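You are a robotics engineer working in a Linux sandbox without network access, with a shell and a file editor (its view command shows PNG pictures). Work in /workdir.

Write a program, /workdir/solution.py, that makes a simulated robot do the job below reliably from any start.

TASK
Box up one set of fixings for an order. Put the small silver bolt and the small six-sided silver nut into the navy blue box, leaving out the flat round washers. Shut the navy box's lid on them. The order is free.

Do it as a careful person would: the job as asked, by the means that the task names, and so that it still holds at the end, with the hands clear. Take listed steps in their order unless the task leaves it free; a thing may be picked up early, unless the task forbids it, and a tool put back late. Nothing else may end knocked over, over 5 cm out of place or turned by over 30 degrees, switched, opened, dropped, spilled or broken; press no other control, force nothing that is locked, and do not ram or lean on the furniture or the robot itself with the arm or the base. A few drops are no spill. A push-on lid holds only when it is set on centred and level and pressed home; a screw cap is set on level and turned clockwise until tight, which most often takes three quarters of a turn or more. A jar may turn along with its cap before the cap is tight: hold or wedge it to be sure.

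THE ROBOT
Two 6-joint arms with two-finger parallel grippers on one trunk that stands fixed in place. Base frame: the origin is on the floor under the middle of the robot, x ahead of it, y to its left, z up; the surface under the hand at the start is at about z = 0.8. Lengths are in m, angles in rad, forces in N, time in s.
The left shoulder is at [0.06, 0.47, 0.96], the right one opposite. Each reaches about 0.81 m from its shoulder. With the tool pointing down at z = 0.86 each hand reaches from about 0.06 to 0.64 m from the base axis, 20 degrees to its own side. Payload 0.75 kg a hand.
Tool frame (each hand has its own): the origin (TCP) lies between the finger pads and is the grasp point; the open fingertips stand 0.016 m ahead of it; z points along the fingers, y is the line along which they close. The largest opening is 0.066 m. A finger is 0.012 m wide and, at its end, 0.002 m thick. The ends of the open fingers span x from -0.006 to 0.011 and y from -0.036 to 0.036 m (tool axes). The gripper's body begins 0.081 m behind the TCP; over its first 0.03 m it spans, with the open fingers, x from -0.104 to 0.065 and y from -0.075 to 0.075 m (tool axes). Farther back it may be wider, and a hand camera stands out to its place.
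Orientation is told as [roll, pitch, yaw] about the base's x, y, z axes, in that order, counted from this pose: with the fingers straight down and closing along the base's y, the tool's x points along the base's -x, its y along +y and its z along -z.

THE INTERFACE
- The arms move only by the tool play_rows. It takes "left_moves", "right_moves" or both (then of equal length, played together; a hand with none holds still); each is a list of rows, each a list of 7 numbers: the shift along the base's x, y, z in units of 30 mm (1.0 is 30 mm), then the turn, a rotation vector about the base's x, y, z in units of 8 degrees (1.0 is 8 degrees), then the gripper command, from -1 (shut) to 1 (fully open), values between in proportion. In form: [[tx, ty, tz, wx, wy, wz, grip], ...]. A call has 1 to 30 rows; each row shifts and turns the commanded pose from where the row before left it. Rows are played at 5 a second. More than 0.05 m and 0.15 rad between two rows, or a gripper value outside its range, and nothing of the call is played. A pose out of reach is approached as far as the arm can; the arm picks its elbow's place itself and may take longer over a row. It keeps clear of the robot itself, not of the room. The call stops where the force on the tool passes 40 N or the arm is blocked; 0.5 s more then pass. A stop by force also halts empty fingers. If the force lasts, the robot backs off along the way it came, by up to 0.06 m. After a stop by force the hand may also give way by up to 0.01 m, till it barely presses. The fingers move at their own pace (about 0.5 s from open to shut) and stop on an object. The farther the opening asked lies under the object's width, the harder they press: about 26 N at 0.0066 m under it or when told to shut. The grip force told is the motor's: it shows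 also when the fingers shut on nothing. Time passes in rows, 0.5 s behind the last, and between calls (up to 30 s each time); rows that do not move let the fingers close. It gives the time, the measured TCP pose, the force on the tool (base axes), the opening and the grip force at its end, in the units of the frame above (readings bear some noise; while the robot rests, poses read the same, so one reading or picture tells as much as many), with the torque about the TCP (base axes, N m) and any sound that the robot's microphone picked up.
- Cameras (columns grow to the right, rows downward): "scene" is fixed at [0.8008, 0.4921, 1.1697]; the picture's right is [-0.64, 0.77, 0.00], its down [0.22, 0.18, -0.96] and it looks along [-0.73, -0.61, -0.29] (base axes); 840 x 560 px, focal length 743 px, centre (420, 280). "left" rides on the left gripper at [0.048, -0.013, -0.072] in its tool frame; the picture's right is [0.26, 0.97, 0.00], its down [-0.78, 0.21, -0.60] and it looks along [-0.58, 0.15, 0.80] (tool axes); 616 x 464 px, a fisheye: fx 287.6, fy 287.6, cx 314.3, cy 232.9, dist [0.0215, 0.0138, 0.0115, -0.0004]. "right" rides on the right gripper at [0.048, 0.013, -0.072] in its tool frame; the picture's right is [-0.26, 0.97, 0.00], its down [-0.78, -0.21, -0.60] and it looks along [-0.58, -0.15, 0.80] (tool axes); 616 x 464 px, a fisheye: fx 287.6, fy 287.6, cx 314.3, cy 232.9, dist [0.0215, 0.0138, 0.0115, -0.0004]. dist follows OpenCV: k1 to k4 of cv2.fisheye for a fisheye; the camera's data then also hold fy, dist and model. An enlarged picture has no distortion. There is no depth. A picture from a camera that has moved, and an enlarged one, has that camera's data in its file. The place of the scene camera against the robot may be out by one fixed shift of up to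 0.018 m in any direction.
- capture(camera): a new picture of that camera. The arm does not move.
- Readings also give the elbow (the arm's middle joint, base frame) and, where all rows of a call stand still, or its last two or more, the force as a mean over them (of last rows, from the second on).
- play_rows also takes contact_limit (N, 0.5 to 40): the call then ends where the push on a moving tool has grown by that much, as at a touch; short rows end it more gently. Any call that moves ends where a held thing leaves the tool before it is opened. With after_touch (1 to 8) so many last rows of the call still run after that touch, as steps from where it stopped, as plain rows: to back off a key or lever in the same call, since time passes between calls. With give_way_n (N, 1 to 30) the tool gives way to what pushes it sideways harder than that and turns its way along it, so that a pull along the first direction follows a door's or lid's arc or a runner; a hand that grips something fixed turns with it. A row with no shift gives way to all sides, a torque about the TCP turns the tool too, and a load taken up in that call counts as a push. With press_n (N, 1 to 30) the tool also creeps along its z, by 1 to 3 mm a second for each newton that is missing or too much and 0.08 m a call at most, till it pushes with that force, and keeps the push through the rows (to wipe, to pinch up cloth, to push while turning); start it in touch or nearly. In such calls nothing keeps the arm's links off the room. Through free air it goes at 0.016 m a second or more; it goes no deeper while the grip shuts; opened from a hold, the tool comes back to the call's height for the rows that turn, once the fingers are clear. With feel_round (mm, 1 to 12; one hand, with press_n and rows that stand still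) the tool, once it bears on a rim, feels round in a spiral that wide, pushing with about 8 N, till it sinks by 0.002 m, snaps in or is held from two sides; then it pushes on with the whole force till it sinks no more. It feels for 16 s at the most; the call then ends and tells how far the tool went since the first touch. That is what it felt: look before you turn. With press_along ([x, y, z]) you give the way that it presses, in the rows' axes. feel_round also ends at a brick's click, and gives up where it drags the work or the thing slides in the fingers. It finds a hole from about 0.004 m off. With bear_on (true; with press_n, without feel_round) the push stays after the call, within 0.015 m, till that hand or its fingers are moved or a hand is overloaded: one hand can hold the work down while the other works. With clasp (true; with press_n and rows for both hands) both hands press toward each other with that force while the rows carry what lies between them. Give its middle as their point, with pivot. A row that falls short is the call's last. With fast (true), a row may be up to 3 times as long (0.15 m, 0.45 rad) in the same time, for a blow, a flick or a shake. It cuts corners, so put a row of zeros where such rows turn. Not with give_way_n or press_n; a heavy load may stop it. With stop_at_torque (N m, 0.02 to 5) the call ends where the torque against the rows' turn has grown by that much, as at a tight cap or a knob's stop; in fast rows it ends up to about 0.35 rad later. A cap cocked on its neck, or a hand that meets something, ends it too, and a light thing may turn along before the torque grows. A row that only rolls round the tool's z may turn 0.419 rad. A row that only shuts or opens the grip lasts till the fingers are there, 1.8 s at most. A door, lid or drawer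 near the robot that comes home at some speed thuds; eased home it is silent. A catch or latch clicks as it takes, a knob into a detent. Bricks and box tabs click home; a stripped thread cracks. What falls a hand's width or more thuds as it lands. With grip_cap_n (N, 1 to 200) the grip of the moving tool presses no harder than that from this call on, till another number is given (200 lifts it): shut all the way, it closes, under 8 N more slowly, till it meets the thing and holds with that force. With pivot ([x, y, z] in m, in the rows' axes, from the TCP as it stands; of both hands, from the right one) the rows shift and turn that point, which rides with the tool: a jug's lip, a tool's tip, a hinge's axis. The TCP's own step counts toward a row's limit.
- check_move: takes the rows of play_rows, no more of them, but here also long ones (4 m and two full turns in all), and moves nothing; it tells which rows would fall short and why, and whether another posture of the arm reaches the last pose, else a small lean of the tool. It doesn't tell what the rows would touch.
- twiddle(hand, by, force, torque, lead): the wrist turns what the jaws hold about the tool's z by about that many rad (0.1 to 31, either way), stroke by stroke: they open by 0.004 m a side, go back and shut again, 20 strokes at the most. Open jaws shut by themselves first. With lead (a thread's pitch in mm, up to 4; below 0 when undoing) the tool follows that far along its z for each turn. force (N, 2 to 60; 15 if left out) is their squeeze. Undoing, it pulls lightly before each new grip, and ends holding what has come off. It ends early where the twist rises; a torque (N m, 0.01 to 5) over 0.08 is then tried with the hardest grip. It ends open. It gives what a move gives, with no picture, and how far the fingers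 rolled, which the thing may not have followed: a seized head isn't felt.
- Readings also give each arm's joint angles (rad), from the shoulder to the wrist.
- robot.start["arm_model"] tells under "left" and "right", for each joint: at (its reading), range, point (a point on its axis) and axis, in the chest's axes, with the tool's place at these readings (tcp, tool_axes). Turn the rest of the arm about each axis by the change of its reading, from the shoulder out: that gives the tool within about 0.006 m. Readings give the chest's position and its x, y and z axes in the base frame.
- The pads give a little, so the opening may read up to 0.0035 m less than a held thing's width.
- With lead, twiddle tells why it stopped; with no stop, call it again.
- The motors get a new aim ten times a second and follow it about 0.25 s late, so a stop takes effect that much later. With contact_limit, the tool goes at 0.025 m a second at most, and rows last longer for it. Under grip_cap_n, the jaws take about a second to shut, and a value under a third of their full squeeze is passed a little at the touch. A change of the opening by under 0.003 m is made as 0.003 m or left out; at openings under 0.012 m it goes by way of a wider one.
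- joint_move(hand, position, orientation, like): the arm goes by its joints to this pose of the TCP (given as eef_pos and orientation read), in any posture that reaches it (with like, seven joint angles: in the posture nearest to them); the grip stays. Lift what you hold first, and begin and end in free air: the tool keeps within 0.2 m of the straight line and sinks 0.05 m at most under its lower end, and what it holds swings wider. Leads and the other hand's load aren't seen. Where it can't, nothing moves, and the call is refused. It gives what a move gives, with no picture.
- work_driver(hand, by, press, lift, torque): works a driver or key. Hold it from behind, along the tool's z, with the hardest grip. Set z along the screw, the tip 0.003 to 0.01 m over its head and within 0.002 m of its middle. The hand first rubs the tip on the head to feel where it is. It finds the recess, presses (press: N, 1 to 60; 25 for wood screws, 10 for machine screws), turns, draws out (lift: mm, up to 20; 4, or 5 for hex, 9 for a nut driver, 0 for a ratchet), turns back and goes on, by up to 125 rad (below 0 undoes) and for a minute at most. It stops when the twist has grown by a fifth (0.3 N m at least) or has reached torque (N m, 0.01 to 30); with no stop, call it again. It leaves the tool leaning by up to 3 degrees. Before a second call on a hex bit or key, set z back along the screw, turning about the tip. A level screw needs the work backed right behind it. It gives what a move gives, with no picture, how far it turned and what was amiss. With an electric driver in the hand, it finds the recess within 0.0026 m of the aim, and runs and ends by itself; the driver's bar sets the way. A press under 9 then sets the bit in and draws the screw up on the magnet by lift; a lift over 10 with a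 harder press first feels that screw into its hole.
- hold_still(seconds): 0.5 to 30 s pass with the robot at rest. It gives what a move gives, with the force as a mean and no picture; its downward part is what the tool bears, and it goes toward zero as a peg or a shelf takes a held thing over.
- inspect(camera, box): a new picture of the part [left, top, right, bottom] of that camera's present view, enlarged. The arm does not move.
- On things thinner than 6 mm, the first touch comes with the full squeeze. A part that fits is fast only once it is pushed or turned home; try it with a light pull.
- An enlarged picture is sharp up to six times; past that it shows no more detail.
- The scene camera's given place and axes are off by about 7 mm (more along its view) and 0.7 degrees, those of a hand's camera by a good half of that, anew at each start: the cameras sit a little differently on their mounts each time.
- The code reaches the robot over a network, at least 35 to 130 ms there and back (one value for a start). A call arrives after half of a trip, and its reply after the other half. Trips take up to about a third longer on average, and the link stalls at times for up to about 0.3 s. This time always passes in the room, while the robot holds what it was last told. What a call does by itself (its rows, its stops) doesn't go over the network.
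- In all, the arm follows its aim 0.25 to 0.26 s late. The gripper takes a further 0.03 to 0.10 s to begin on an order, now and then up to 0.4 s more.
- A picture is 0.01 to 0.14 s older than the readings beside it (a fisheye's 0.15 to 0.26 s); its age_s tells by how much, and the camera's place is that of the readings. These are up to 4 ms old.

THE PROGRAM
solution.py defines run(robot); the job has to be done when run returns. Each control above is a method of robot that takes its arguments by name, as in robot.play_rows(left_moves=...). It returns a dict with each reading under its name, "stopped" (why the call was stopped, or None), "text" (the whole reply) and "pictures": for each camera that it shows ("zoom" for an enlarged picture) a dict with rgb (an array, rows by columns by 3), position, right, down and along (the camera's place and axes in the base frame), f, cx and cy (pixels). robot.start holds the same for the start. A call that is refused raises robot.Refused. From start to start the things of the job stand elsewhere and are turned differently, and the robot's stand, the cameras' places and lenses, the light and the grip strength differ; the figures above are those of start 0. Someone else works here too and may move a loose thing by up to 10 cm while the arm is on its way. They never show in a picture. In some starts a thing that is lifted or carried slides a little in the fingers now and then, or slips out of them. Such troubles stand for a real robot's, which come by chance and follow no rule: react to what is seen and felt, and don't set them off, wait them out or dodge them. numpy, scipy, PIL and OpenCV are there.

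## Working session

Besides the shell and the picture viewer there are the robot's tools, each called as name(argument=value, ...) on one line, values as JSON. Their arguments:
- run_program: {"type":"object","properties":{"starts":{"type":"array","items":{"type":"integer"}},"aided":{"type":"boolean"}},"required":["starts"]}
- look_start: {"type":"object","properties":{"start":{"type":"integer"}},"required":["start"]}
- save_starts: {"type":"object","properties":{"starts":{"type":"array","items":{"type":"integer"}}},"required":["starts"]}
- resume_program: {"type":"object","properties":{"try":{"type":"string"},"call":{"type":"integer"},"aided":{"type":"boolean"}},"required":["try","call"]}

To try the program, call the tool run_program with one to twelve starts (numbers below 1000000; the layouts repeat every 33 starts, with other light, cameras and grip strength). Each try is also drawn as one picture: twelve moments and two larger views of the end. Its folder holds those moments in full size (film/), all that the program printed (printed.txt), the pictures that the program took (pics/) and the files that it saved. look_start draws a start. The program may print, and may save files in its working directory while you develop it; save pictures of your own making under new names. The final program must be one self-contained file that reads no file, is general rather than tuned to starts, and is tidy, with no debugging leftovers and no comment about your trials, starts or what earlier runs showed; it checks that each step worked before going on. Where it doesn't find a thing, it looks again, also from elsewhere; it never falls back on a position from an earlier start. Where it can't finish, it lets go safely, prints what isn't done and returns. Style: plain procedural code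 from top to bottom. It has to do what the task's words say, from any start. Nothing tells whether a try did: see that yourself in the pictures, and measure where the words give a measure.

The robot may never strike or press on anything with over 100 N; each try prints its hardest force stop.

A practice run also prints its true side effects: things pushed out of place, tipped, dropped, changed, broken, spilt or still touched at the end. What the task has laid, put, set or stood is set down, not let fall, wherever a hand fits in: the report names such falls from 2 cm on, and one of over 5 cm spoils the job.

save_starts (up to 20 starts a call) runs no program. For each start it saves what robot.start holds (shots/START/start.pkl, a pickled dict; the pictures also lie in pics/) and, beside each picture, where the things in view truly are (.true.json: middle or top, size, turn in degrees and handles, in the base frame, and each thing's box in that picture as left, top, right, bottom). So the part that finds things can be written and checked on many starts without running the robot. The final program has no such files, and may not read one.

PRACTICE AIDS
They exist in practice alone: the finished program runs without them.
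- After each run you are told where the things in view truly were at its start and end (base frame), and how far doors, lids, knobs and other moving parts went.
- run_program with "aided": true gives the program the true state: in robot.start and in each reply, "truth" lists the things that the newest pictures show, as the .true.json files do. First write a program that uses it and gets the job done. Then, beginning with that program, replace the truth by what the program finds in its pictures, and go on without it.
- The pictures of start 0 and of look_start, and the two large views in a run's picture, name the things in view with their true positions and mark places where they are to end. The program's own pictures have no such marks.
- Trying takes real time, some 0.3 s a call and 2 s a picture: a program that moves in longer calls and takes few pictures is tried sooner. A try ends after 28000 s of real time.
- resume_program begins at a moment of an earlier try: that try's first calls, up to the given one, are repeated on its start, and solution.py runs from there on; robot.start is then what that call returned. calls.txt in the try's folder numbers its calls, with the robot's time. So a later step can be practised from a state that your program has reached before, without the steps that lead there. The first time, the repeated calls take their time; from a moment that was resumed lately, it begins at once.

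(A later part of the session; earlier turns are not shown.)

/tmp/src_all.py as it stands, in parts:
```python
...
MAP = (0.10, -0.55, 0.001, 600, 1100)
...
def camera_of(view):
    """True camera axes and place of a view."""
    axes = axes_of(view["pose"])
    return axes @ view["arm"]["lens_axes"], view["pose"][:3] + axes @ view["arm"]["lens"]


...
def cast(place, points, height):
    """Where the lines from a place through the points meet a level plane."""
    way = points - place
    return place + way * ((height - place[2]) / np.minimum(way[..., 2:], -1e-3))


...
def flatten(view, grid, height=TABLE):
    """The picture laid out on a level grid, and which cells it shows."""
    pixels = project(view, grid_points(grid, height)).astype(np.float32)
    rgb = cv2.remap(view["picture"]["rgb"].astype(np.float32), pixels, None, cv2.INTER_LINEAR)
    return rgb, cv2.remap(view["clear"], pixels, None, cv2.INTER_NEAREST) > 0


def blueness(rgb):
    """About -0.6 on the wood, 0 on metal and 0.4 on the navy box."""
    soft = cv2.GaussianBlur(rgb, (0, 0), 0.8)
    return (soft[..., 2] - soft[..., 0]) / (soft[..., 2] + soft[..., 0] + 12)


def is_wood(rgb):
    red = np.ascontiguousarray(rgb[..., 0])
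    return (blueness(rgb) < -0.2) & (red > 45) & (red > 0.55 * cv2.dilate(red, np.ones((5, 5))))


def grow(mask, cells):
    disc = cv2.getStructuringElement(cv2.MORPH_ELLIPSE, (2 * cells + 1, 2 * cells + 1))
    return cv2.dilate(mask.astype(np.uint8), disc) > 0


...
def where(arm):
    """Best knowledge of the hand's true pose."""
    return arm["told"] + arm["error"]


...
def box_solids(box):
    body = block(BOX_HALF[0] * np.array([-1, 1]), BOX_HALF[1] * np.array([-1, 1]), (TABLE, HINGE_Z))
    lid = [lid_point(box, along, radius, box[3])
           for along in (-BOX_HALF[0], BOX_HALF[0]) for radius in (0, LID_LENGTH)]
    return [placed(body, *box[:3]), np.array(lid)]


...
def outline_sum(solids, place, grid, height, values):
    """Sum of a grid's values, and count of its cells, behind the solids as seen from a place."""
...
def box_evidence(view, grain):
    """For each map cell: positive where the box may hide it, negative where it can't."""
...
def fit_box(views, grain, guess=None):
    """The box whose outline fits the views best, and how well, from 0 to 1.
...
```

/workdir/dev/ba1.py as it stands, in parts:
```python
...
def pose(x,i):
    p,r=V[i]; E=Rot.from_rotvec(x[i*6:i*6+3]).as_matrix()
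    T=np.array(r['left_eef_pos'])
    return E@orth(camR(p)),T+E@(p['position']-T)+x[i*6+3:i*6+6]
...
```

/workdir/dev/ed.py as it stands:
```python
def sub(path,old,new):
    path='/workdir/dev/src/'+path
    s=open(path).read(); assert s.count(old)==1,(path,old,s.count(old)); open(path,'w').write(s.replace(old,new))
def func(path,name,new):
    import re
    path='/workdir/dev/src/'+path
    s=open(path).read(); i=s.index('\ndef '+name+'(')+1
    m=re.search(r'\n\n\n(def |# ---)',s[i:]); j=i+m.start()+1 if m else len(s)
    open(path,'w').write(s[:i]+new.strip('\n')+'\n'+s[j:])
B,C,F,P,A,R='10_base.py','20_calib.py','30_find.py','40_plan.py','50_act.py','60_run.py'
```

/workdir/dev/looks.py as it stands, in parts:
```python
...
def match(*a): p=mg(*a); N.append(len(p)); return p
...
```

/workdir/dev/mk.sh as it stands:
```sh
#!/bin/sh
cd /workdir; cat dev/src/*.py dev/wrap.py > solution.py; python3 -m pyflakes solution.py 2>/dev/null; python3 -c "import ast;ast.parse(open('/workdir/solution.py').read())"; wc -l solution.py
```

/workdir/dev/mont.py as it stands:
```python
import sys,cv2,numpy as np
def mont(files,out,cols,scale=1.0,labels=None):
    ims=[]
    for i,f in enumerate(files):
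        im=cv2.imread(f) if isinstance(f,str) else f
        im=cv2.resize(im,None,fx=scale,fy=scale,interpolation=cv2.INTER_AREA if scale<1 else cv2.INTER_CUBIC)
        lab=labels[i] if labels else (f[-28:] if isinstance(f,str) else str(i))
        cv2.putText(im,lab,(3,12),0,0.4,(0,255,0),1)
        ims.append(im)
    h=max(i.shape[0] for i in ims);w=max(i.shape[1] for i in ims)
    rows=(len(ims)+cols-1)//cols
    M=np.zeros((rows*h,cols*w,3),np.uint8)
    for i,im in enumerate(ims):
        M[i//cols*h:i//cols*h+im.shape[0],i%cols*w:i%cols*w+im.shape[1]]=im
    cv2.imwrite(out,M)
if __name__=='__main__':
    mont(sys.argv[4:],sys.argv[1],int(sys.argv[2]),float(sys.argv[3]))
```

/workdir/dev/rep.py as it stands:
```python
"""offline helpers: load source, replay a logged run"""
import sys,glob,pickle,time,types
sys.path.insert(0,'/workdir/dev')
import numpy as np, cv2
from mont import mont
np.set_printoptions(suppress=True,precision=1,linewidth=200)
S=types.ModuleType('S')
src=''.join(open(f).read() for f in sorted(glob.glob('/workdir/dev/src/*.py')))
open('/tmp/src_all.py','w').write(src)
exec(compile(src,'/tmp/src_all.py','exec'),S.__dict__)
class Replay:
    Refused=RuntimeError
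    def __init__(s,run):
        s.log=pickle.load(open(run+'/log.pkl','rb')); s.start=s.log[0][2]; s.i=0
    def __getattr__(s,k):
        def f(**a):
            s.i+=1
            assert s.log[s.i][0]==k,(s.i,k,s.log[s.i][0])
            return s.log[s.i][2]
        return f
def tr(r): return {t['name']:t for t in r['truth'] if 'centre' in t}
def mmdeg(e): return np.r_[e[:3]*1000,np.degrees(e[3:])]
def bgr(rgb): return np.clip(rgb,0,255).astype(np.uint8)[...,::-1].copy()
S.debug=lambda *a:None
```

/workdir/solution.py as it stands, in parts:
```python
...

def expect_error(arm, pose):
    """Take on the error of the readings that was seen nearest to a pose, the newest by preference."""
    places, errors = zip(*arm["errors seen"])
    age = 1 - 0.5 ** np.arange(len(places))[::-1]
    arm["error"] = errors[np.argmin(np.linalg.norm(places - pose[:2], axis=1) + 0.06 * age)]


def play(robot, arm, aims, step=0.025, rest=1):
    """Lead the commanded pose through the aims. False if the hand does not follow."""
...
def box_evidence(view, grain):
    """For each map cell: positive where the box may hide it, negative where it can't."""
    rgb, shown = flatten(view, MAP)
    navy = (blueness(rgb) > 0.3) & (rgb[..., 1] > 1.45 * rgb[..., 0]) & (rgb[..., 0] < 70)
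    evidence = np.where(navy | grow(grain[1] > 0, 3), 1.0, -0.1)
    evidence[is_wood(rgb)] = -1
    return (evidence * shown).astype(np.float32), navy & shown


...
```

```bash
cd /workdir/dev; cat > t_fit.py <<'EOF'
import sys; from rep import *
run=sys.argv[1]
R=Replay('/workdir/runs/'+run); store=[]
f=S.fit_box
def fb(views,grain,guess=None):
    r=f(views,grain,guess)
    if guess is None: store.append((R.i,[{**v,'arm':dict(v['arm'])} for v in views],grain,r)); print(R.i,r[0].round(3).tolist(),r[1])
    return r
S.fit_box=fb
try: S.run(R)
except AssertionError as e: print('diverged',e)
pickle.dump(store,open('/tmp/fit_'+run+'.pkl','wb'))
EOF
time python3 t_fit.py 022_start135
```

```text
16 [0.41, -0.06, 4.375, 1.9] 0.9267706711056389
158 [0.409, -0.058, 4.362, 0.85] 0.7905882421265393
192 [0.41, -0.058, 4.362, 0.0] 0.9179121703677424
The bolt and the nut are in the navy box, and its lid is shut.
real	0m43.399s
user	0m46.721s
sys	0m0.967s
```

```bash
cd /workdir/dev; cat > /tmp/t.py <<'EOF'
import sys; sys.path.insert(0,'/workdir/dev')
from rep import *
np.set_printoptions(precision=3)
st=pickle.load(open('/tmp/fit_022_start135.pkl','rb'))
i,views,grain,r=st[1]
evidence, navy = zip(*(S.box_evidence(view, grain) for view in views))
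places = [S.camera_of(view)[1] for view in views]
def total(box, values=evidence):
    solids = S.box_solids(box)
    return sum(S.outline_sum(solids, place, S.MAP, S.TABLE, v)[0] for place, v in zip(places, values))
for a in np.arange(0,1.3,0.1): print(round(a,1),round(total([*r[0][:3],a])))
ims=[]
for v,e in zip(views,evidence):
    rgb,_=S.flatten(v,S.MAP); im=bgr(rgb); ev=np.dstack([((e+1)*127).astype(np.uint8)]*3).copy()
    for sol in S.box_solids(r[0]):
        c=((S.cast(S.camera_of(v)[1],sol,S.TABLE)[:,:2]-S.MAP[:2])/S.MAP[2])[:,::-1].astype(np.int32)
        for x in (im,ev): cv2.polylines(x,[cv2.convexHull(c)],True,(0,255,0),1)
    ims.append(np.vstack([im[160:460,340:640],ev[160:460,340:640]]))
cv2.imwrite('/tmp/o.png',np.hstack(ims))
EOF
python3 /tmp/t.py
```

```text
0.0 50930
0.1 50019
0.2 49162
0.3 48784
0.4 48785
0.5 49164
0.6 49997
0.7 51131
0.8 52753
0.9 53063
1.0 51572
1.1 47970
1.2 42795
```

View /tmp/o.png

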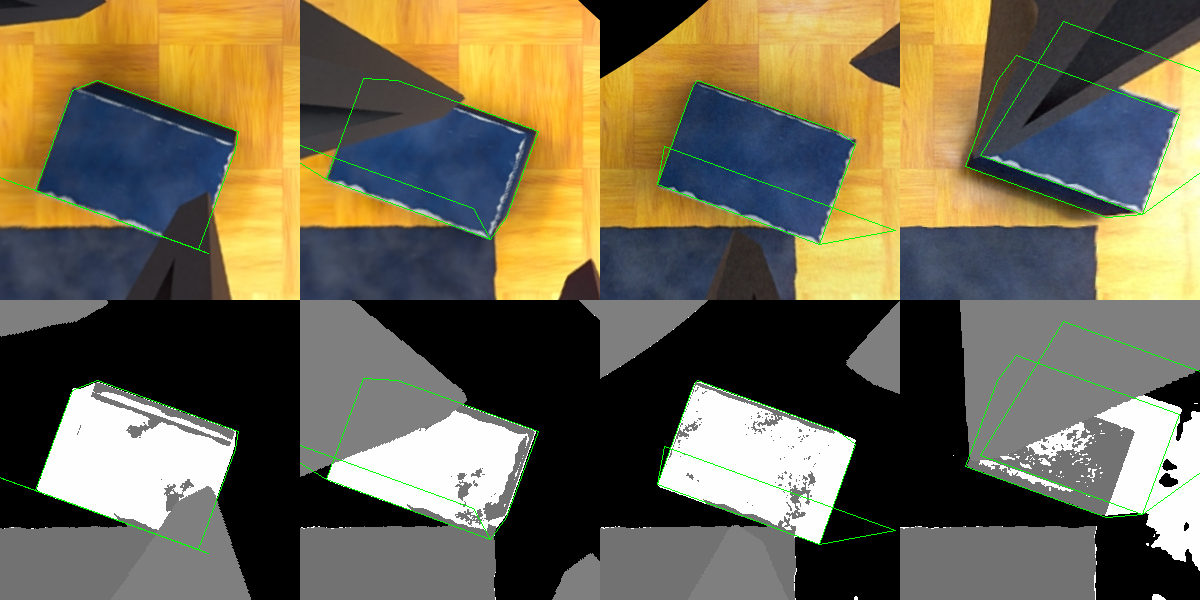

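```bash
cd /workdir/dev; ls ../runs | tr '\n' ' '; ls ../runs | grep -E "^0(19|20|21|22)_start" | xargs -P2 -I{} sh -c 'timeout 100 python3 t_fit.py {} >/tmp/fit_{}.txt 2>&1' & sleep 560; ls /tmp/fit_*.pkl | wc -l
```

```text
002_start0 003_start0 004_start12 005_start12 006_start19 007_start15 007_start3 007_start5 007_start7 008_start1 008_start5 009_start0 009_start2 009_start3 009_start4 009_start6 009_start7 012_start10 012_start11 012_start12 012_start13 012_start14 012_start8 012_start9 013_start11 013_start15 013_start16 013_start17 013_start18 013_start19 014_start33 014_start34 014_start35 014_start36 014_start38 014_start40 015_start33 015_start37 015_start39 015_start41 015_start42 015_start43 016_start44 016_start45 016_start46 016_start47 017_start49 017_start67 017_start73 021_start143 021_start145 021_start147 021_start178 021_start183 021_start83 022_start102 022_start116 022_start135 022_start144 022_start148 022_start175 022_start183 022_start70 14
```

```bash
cd /workdir/dev; cat > t_fit2.py <<'EOF'
import sys; from rep import *
from multiprocessing import Pool
def ev_new(view, grain):
    rgb, shown = S.flatten(view, S.MAP)
    navy = (S.blueness(rgb) > 0.3) & (rgb[..., 1] > 1.45 * rgb[..., 0]) & (rgb[..., 0] < 70)
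    evidence = np.where(navy | S.grow(grain[1] > 0, 3), 1.0, -0.1)
    evidence[rgb[..., 0] > 235] = -0.1
    evidence[S.is_wood(rgb)] = -1
    return (evidence * shown).astype(np.float32), navy & shown
def one(f):
    out=f.split('start')[1][:-4]+': '
    for i,views,grain,r in pickle.load(open(f,'rb')):
        S.box_evidence=ev_new
        b,fit=S.fit_box(views,grain)
        out+=f'[{i} lid {r[0][3]:.2f}>{b[3]:.2f} fit {r[1]:.2f}>{fit:.2f} d{np.linalg.norm((b-r[0])[:2])*1000:.1f}] '
    return out
with Pool(2) as p: print('\n'.join(p.map(one,sorted(glob.glob('/tmp/fit_*.pkl')))))
EOF
time python3 t_fit2.py
```

```text
143: [16 lid 1.89>1.89 fit 0.89>0.89 d0.0] [152 lid 0.00>0.00 fit 0.82>0.82 d0.0] 
145: [16 lid 1.89>1.89 fit 0.72>0.72 d0.0] 
147: [16 lid 1.87>1.87 fit 0.88>0.88 d0.0] 
178: [16 lid 1.90>1.90 fit 0.64>0.64 d0.0] 
183: [16 lid 1.90>1.90 fit 0.90>0.90 d0.0] 
83: [16 lid 1.90>1.90 fit 0.89>0.89 d0.0] [207 lid 0.00>0.00 fit 0.92>0.92 d0.0] 
102: [16 lid 1.89>1.89 fit 0.87>0.87 d0.0] [162 lid 0.00>0.00 fit 0.80>0.80 d0.0] 
116: [16 lid 1.90>1.90 fit 0.78>0.78 d0.0] 
135: [16 lid 1.90>1.90 fit 0.93>0.93 d0.0] [158 lid 0.85>0.01 fit 0.79>0.89 d1.1] [192 lid 0.00>0.00 fit 0.92>0.92 d0.0] 
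144: [16 lid 1.90>1.90 fit 0.83>0.83 d0.0] [212 lid 0.00>0.00 fit 0.91>0.91 d0.0] 
148: [16 lid 1.87>1.87 fit 0.94>0.94 d0.0] 
175: [16 lid 1.89>1.89 fit 0.87>0.87 d0.0] [155 lid 0.00>0.00 fit 0.81>0.81 d0.0] 
183: [16 lid 1.90>1.90 fit 0.90>0.90 d0.0] [157 lid 0.00>0.00 fit 0.85>0.85 d0.0] 
70: [16 lid 1.90>1.90 fit 0.88>0.88 d0.0] [152 lid 0.00>0.00 fit 0.94>0.94 d0.0] 
real	0m39.526s
user	1m6.229s
sys	0m2.733s
```

```bash
cd /workdir/dev; python3 - <<'EOF'
from ed import *
sub(F,'''    evidence = np.where(navy | grow(grain[1] > 0, 3), 1.0, -0.1)
''','''    glare = rgb[..., 0] > 235
    evidence = np.where(navy | (grow(grain[1] > 0, 3) & ~glare), 1.0, -0.1)
''')
func(B,'expect_error','''
def expect_error(arm, pose):
    """Take on the error of the readings that was seen nearest to a pose, the newest by preference."""
    if arm["errors seen"]:
        places, errors = zip(*arm["errors seen"])
        age = 1 - 0.5 ** np.arange(len(places))[::-1]
        arm["error"] = errors[np.argmin(np.linalg.norm(places - pose[:2], axis=1) + 0.06 * age)]
''')
EOF
cat > final.py <<'EOF'
import glob,re,ast,builtins
parts=[open(f).read().strip('\n') for f in sorted(glob.glob('/workdir/dev/src/*.py'))]
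src='\n\n\n'.join(parts)+'\n'
src=''.join(l for l in src.splitlines(True) if not re.match(r'\s*debug\(',l))
assert 'debug' not in src and 'truth' not in src and 'open(' not in src.replace('_open(','')
tree=ast.parse(src)
open('/workdir/solution.py','w').write(src)
loads={n.id for n in ast.walk(tree) if isinstance(n,ast.Name) and isinstance(n.ctx,ast.Load)}
top=set()
for n in tree.body:
    if isinstance(n,ast.FunctionDef): top.add(n.name)
    elif isinstance(n,ast.Assign): top|={t.id for t in n.targets}
    elif isinstance(n,(ast.Import,ast.ImportFrom)): top|={a.asname or a.name for a in n.names}
print('unused top',top-loads)
for f in tree.body:
    if isinstance(f,ast.FunctionDef):
        st={n.id for n in ast.walk(f) if isinstance(n,ast.Name) and isinstance(n.ctx,ast.Store)}|{a.arg for n in ast.walk(f) if isinstance(n,ast.arguments) for a in n.args+([n.vararg] if n.vararg else [])}|{n.name for n in ast.walk(f) if isinstance(n,ast.FunctionDef) and n is not f}
        ld={n.id for n in ast.walk(f) if isinstance(n,ast.Name) and isinstance(n.ctx,ast.Load)}
        if st-ld-{'_'}: print('unused in',f.name,st-ld)
        if ld-st-top-set(dir(builtins)): print('undefined in',f.name,ld-st-top-set(dir(builtins)))
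print(len(src.splitlines()),'lines; longest',max(map(len,src.splitlines())), '\n\n\n\n' in src)
EOF
python3 final.py; grep -n '#' /workdir/solution.py | cut -c1-130; grep -n "print(" /workdir/solution.py
```

```text
unused top {'run'}
undefined in run {'trouble'}
1213 lines; longest 116 False
18:TIP_AHEAD = 0.016       # fingertips ahead of the TCP
19:TIP_HALF = 0.005        # half the width of a fingertip
20:WRIST_BACK = 0.216      # wrist centre behind the fingertips
21:ARM_LENGTH = 0.607      # shoulder to wrist centre
22:WRIST_BEND = 2.2        # the wrist's limit
24:FIRM_PUSH = 14.0        # more upward force than the joints' friction can feign
25:SAFE_Z = TABLE + 0.19   # fingertips clear the open lid, even when the arm sags
30:RELEASE = 0.019         # opening that lets go of a part
31:CARRY = 0.055           # height over the table at which a part is carried
42:# A grid on the table is (corner x, corner y, metres a cell, rows, columns).
46:# ---------------------------------------------------------------- geometry
125:# ---------------------------------------------------------------- pictures
229:# ---------------------------------------------------------------- moving
299:# ---------------------------------------------------------------- calibration
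470:# ---------------------------------------------------------------- shapes
543:# ---------------------------------------------------------------- finding the box
588:# ---------------------------------------------------------------- finding the parts
662:# ---------------------------------------------------------------- planning
838:# ---------------------------------------------------------------- steering the hands
930:# ---------------------------------------------------------------- looking round
1020:# ---------------------------------------------------------------- handling
1139:# ---------------------------------------------------------------- the job
281:            print("A move fell short:", reply["stopped"] or "out of reach")
1161:                print(f"The {part['kind']} slipped out on the way.")
1206:        print("The bolt and the nut are in the navy box, and its lid is shut.")
1209:        print(f"Not done ({trouble}): {', '.join(undone)}.")
1213:        print(f"The hands are not clear ({trouble}).")
```

run_program(starts=[203,210])

```text
start 203: the program ran to its end; ended at 246 s after 158 calls; force stops 0; side effects: none; picture: runs/023_start203/film.png
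truly, at the start (base frame, m): bolt middle [0.4, 0.14, 0.804], turned -90.0 degrees; navy box top [0.394, -0.08, 0.803], turned -82.0 degrees; nut middle [0.251, 0.08, 0.802], turned 152.0 degrees; navy box lid middle [0.456, -0.071, 0.882], turned to 110.0 degrees (shut 0.0, open 150.0); navy box middle [0.394, -0.08, 0.818], turned -82.0 degrees; box long tuck flap B middle [0.62, 0.267, 0.83], turned to 90.0 degrees (shut 90.0, open 0.0); washer middle [0.593, 0.297, 0.801], turned -90.0 degrees; cardboard offcut middle [0.525, -0.3, 0.801], turned -80.0 degrees; box side wall B middle [0.663, 0.218, 0.826], turned to 88.0 degrees (shut 90.0, open 0.0); small zip bag middle [0.642, -0.056, 0.802], its own corners [[0.612, -0.103, 0.802], [0.672, -0.103, 0.802], [0.672, -0.013, 0.803], [0.612, -0.013, 0.803]], 100% lying open; small zip bag middle [0.655, -0.037, 0.806], its own corners [[0.625, -0.083, 0.806], [0.685, -0.083, 0.806], [0.685, 0.007, 0.804], [0.626, 0.007, 0.805]], 100% lying open; small zip bag middle [0.655, -0.043, 0.808], its own corners [[0.623, -0.088, 0.808], [0.683, -0.091, 0.808], [0.687, -0.001, 0.807], [0.627, 0.002, 0.807]], 100% lying open; small zip bag middle [0.642, -0.063, 0.804], its own corners [[0.616, -0.112, 0.803], [0.676, -0.107, 0.803], [0.668, -0.017, 0.804], [0.609, -0.022, 0.804]], 100% lying open; box front wall middle [0.619, 0.334, 0.829], turned to 90.0 degrees (shut 90.0, open 0.0); small zip bag middle [0.655, -0.05, 0.811], its own corners [[0.626, -0.097, 0.812], [0.686, -0.095, 0.813], [0.684, -0.005, 0.809], [0.624, -0.007, 0.809]], 100% lying open; small zip bag middle [0.642, -0.069, 0.805], its own corners [[0.609, -0.114, 0.805], [0.669, -0.118, 0.806], [0.675, -0.028, 0.805], [0.615, -0.024, 0.805]], 100%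 lying open
truly, at the end (base frame, m): bolt middle [0.393, -0.109, 0.809], turned -102.0 degrees; navy box top [0.393, -0.081, 0.803], turned -82.0 degrees; nut middle [0.398, -0.057, 0.806], turned 101.0 degrees; navy box lid middle [0.391, -0.081, 0.837], turned to -0.0 degrees (shut 0.0, open 150.0); parcel scale tare button middle [0.519, -0.475, 0.819], slid to -0.0 (shut 0.0, open 0.002); cardboard offcut middle [0.525, -0.3, 0.801], turned -80.0 degrees; parcel scale middle [0.605, -0.42, 0.809], turned -90.0 degrees; packing slip middle [0.535, -0.595, 0.8], turned -87.0 degrees; cardboard offcut middle [0.586, -0.302, 0.801], turned 15.0 degrees; box front wall middle [0.619, 0.334, 0.829], turned to 90.0 degrees (shut 90.0, open 0.0); box inner wall middle [0.626, 0.334, 0.83], turned to 180.0 degrees (shut 180.0, open 0.0); washer middle [0.593, 0.297, 0.801], turned -90.0 degrees; navy box middle [0.393, -0.081, 0.818], turned -82.0 degrees; box long tuck flap B middle [0.62, 0.267, 0.83], turned to 90.0 degrees (shut 90.0, open 0.0); box side wall A middle [0.674, 0.445, 0.826], turned to 89.0 degrees (shut 90.0, open 0.0); marker pen middle [0.615, -0.595, 0.809], turned -82.0 degrees
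truly, parts that move: navy box lid turns from 0 (shut) to 150 (open) degrees: 110 at the start, -0 to 110 on the way, -0 at the end; box long tuck flap B turns from 90 (shut) to 0 (open) degrees: 90 at the start, 90 to 90 on the way, 90 at the end; box side wall B turns from 90 (shut) to 0 (open) degrees: 88 at the start, 88 to 88 on the way, 88 at the end; box front wall turns from 90 (shut) to 0 (open) degrees: 90 at the start, 90 to 90 on the way, 90 at the end; parcel scale tare button slides from 0 (shut) to 2 (open) mm: -0 at the start, -0 to -0 on the way, -0 at the end; box inner wall turns from 180 (shut) to 0 (open) degrees: 180 at the start, 180 to 180 on the way, 180 at the end; second blank lid flap A turns from 90 (shut) to 0 (open) degrees: 0 at the start, 0 to 0 on the way, 0 at the end; third blank lid flap A turns from 90 (shut) to 0 (open) degrees: 0 at the start, 0 to 0 on the way, 0 at the end
The bolt and the nut are in the navy box, and its lid is shut.

start 210: the program ran to its end; ended at 364 s after 254 calls; force stops 0; side effects: none; picture: runs/023_start210/film.png
truly, at the start (base frame, m): bolt middle [0.4, 0.14, 0.804], turned -90.0 degrees; navy box top [0.374, -0.091, 0.803], turned 70.0 degrees; nut middle [0.414, 0.062, 0.802], turned -72.0 degrees; navy box lid middle [0.315, -0.07, 0.882], turned to 110.0 degrees (shut 0.0, open 150.0); navy box middle [0.374, -0.091, 0.818], turned 70.0 degrees; cardboard offcut middle [0.525, -0.3, 0.801], turned -80.0 degrees; box long tuck flap B middle [0.62, 0.267, 0.83], turned to 90.0 degrees (shut 90.0, open 0.0); washer middle [0.593, 0.297, 0.801], turned -90.0 degrees; box side wall B middle [0.663, 0.218, 0.826], turned to 88.0 degrees (shut 90.0, open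 0.0); cardboard offcut middle [0.585, -0.302, 0.801], turned 15.0 degrees; small zip bag middle [0.642, -0.056, 0.802], its own corners [[0.612, -0.103, 0.802], [0.672, -0.103, 0.802], [0.672, -0.013, 0.803], [0.612, -0.013, 0.803]], 100% lying open; small zip bag middle [0.655, -0.037, 0.806], its own corners [[0.625, -0.083, 0.806], [0.685, -0.083, 0.806], [0.685, 0.006, 0.804], [0.626, 0.007, 0.805]], 100% lying open; small zip bag middle [0.642, -0.063, 0.804], its own corners [[0.616, -0.112, 0.803], [0.675, -0.107, 0.803], [0.668, -0.017, 0.804], [0.609, -0.022, 0.804]], 100% lying open; small zip bag middle [0.655, -0.043, 0.808], its own corners [[0.623, -0.088, 0.808], [0.683, -0.091, 0.808], [0.687, -0.001, 0.807], [0.627, 0.002, 0.807]], 100% lying open; small zip bag middle [0.655, -0.05, 0.811], its own corners [[0.626, -0.097, 0.812], [0.686, -0.095, 0.813], [0.684, -0.006, 0.809], [0.624, -0.007, 0.809]], 100% lying open; small zip bag middle [0.642, -0.069, 0.805], its own corners [[0.609, -0.114, 0.805], [0.669, -0.118, 0.806], [0.675, -0.028, 0.805], [0.615, -0.024, 0.805]], 100% lying open
truly, at the end (base frame, m): bolt middle [0.386, -0.067, 0.809], turned 86.0 degrees; navy box top [0.372, -0.093, 0.803], turned 70.0 degrees; nut middle [0.371, -0.12, 0.806], turned -134.0 degrees; navy box lid middle [0.374, -0.094, 0.837], turned to -0.0 degrees (shut 0.0, open 150.0); parcel scale tare button middle [0.519, -0.475, 0.819], slid to -0.0 (shut 0.0, open 0.002); cardboard offcut middle [0.525, -0.3, 0.801], turned -80.0 degrees; parcel scale middle [0.605, -0.42, 0.809], turned -90.0 degrees; packing slip middle [0.535, -0.595, 0.8], turned -87.0 degrees; cardboard offcut middle [0.585, -0.302, 0.801], turned 15.0 degrees; box front wall middle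 [0.619, 0.334, 0.829], turned to 90.0 degrees (shut 90.0, open 0.0); navy box middle [0.372, -0.093, 0.818], turned 70.0 degrees; box inner wall middle [0.626, 0.333, 0.83], turned to 180.0 degrees (shut 180.0, open 0.0); washer middle [0.593, 0.297, 0.801], turned -90.0 degrees; box long tuck flap B middle [0.62, 0.267, 0.83], turned to 90.0 degrees (shut 90.0, open 0.0); marker pen middle [0.615, -0.595, 0.809], turned -82.0 degrees
truly, parts that move: navy box lid turns from 0 (shut) to 150 (open) degrees: 110 at the start, -0 to 110 on the way, -0 at the end; box long tuck flap B turns from 90 (shut) to 0 (open) degrees: 90 at the start, 90 to 90 on the way, 90 at the end; box side wall B turns from 90 (shut) to 0 (open) degrees: 88 at the start, 88 to 88 on the way, 88 at the end; parcel scale tare button slides from 0 (shut) to 2 (open) mm: -0 at the start, -0 to -0 on the way, -0 at the end; box front wall turns from 90 (shut) to 0 (open) degrees: 90 at the start, 90 to 90 on the way, 90 at the end; box inner wall turns from 180 (shut) to 0 (open) degrees: 180 at the start, 180 to 180 on the way, 180 at the end; box side wall A turns from 90 (shut) to 0 (open) degrees: 89 at the start, 89 to 89 on the way, 89 at the end; box back wall turns from 90 (shut) to 57 (open) degrees: 57 at the start, 57 to 57 on the way, 57 at the end
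The bolt and the nut are in the navy box, and its lid is shut.
```

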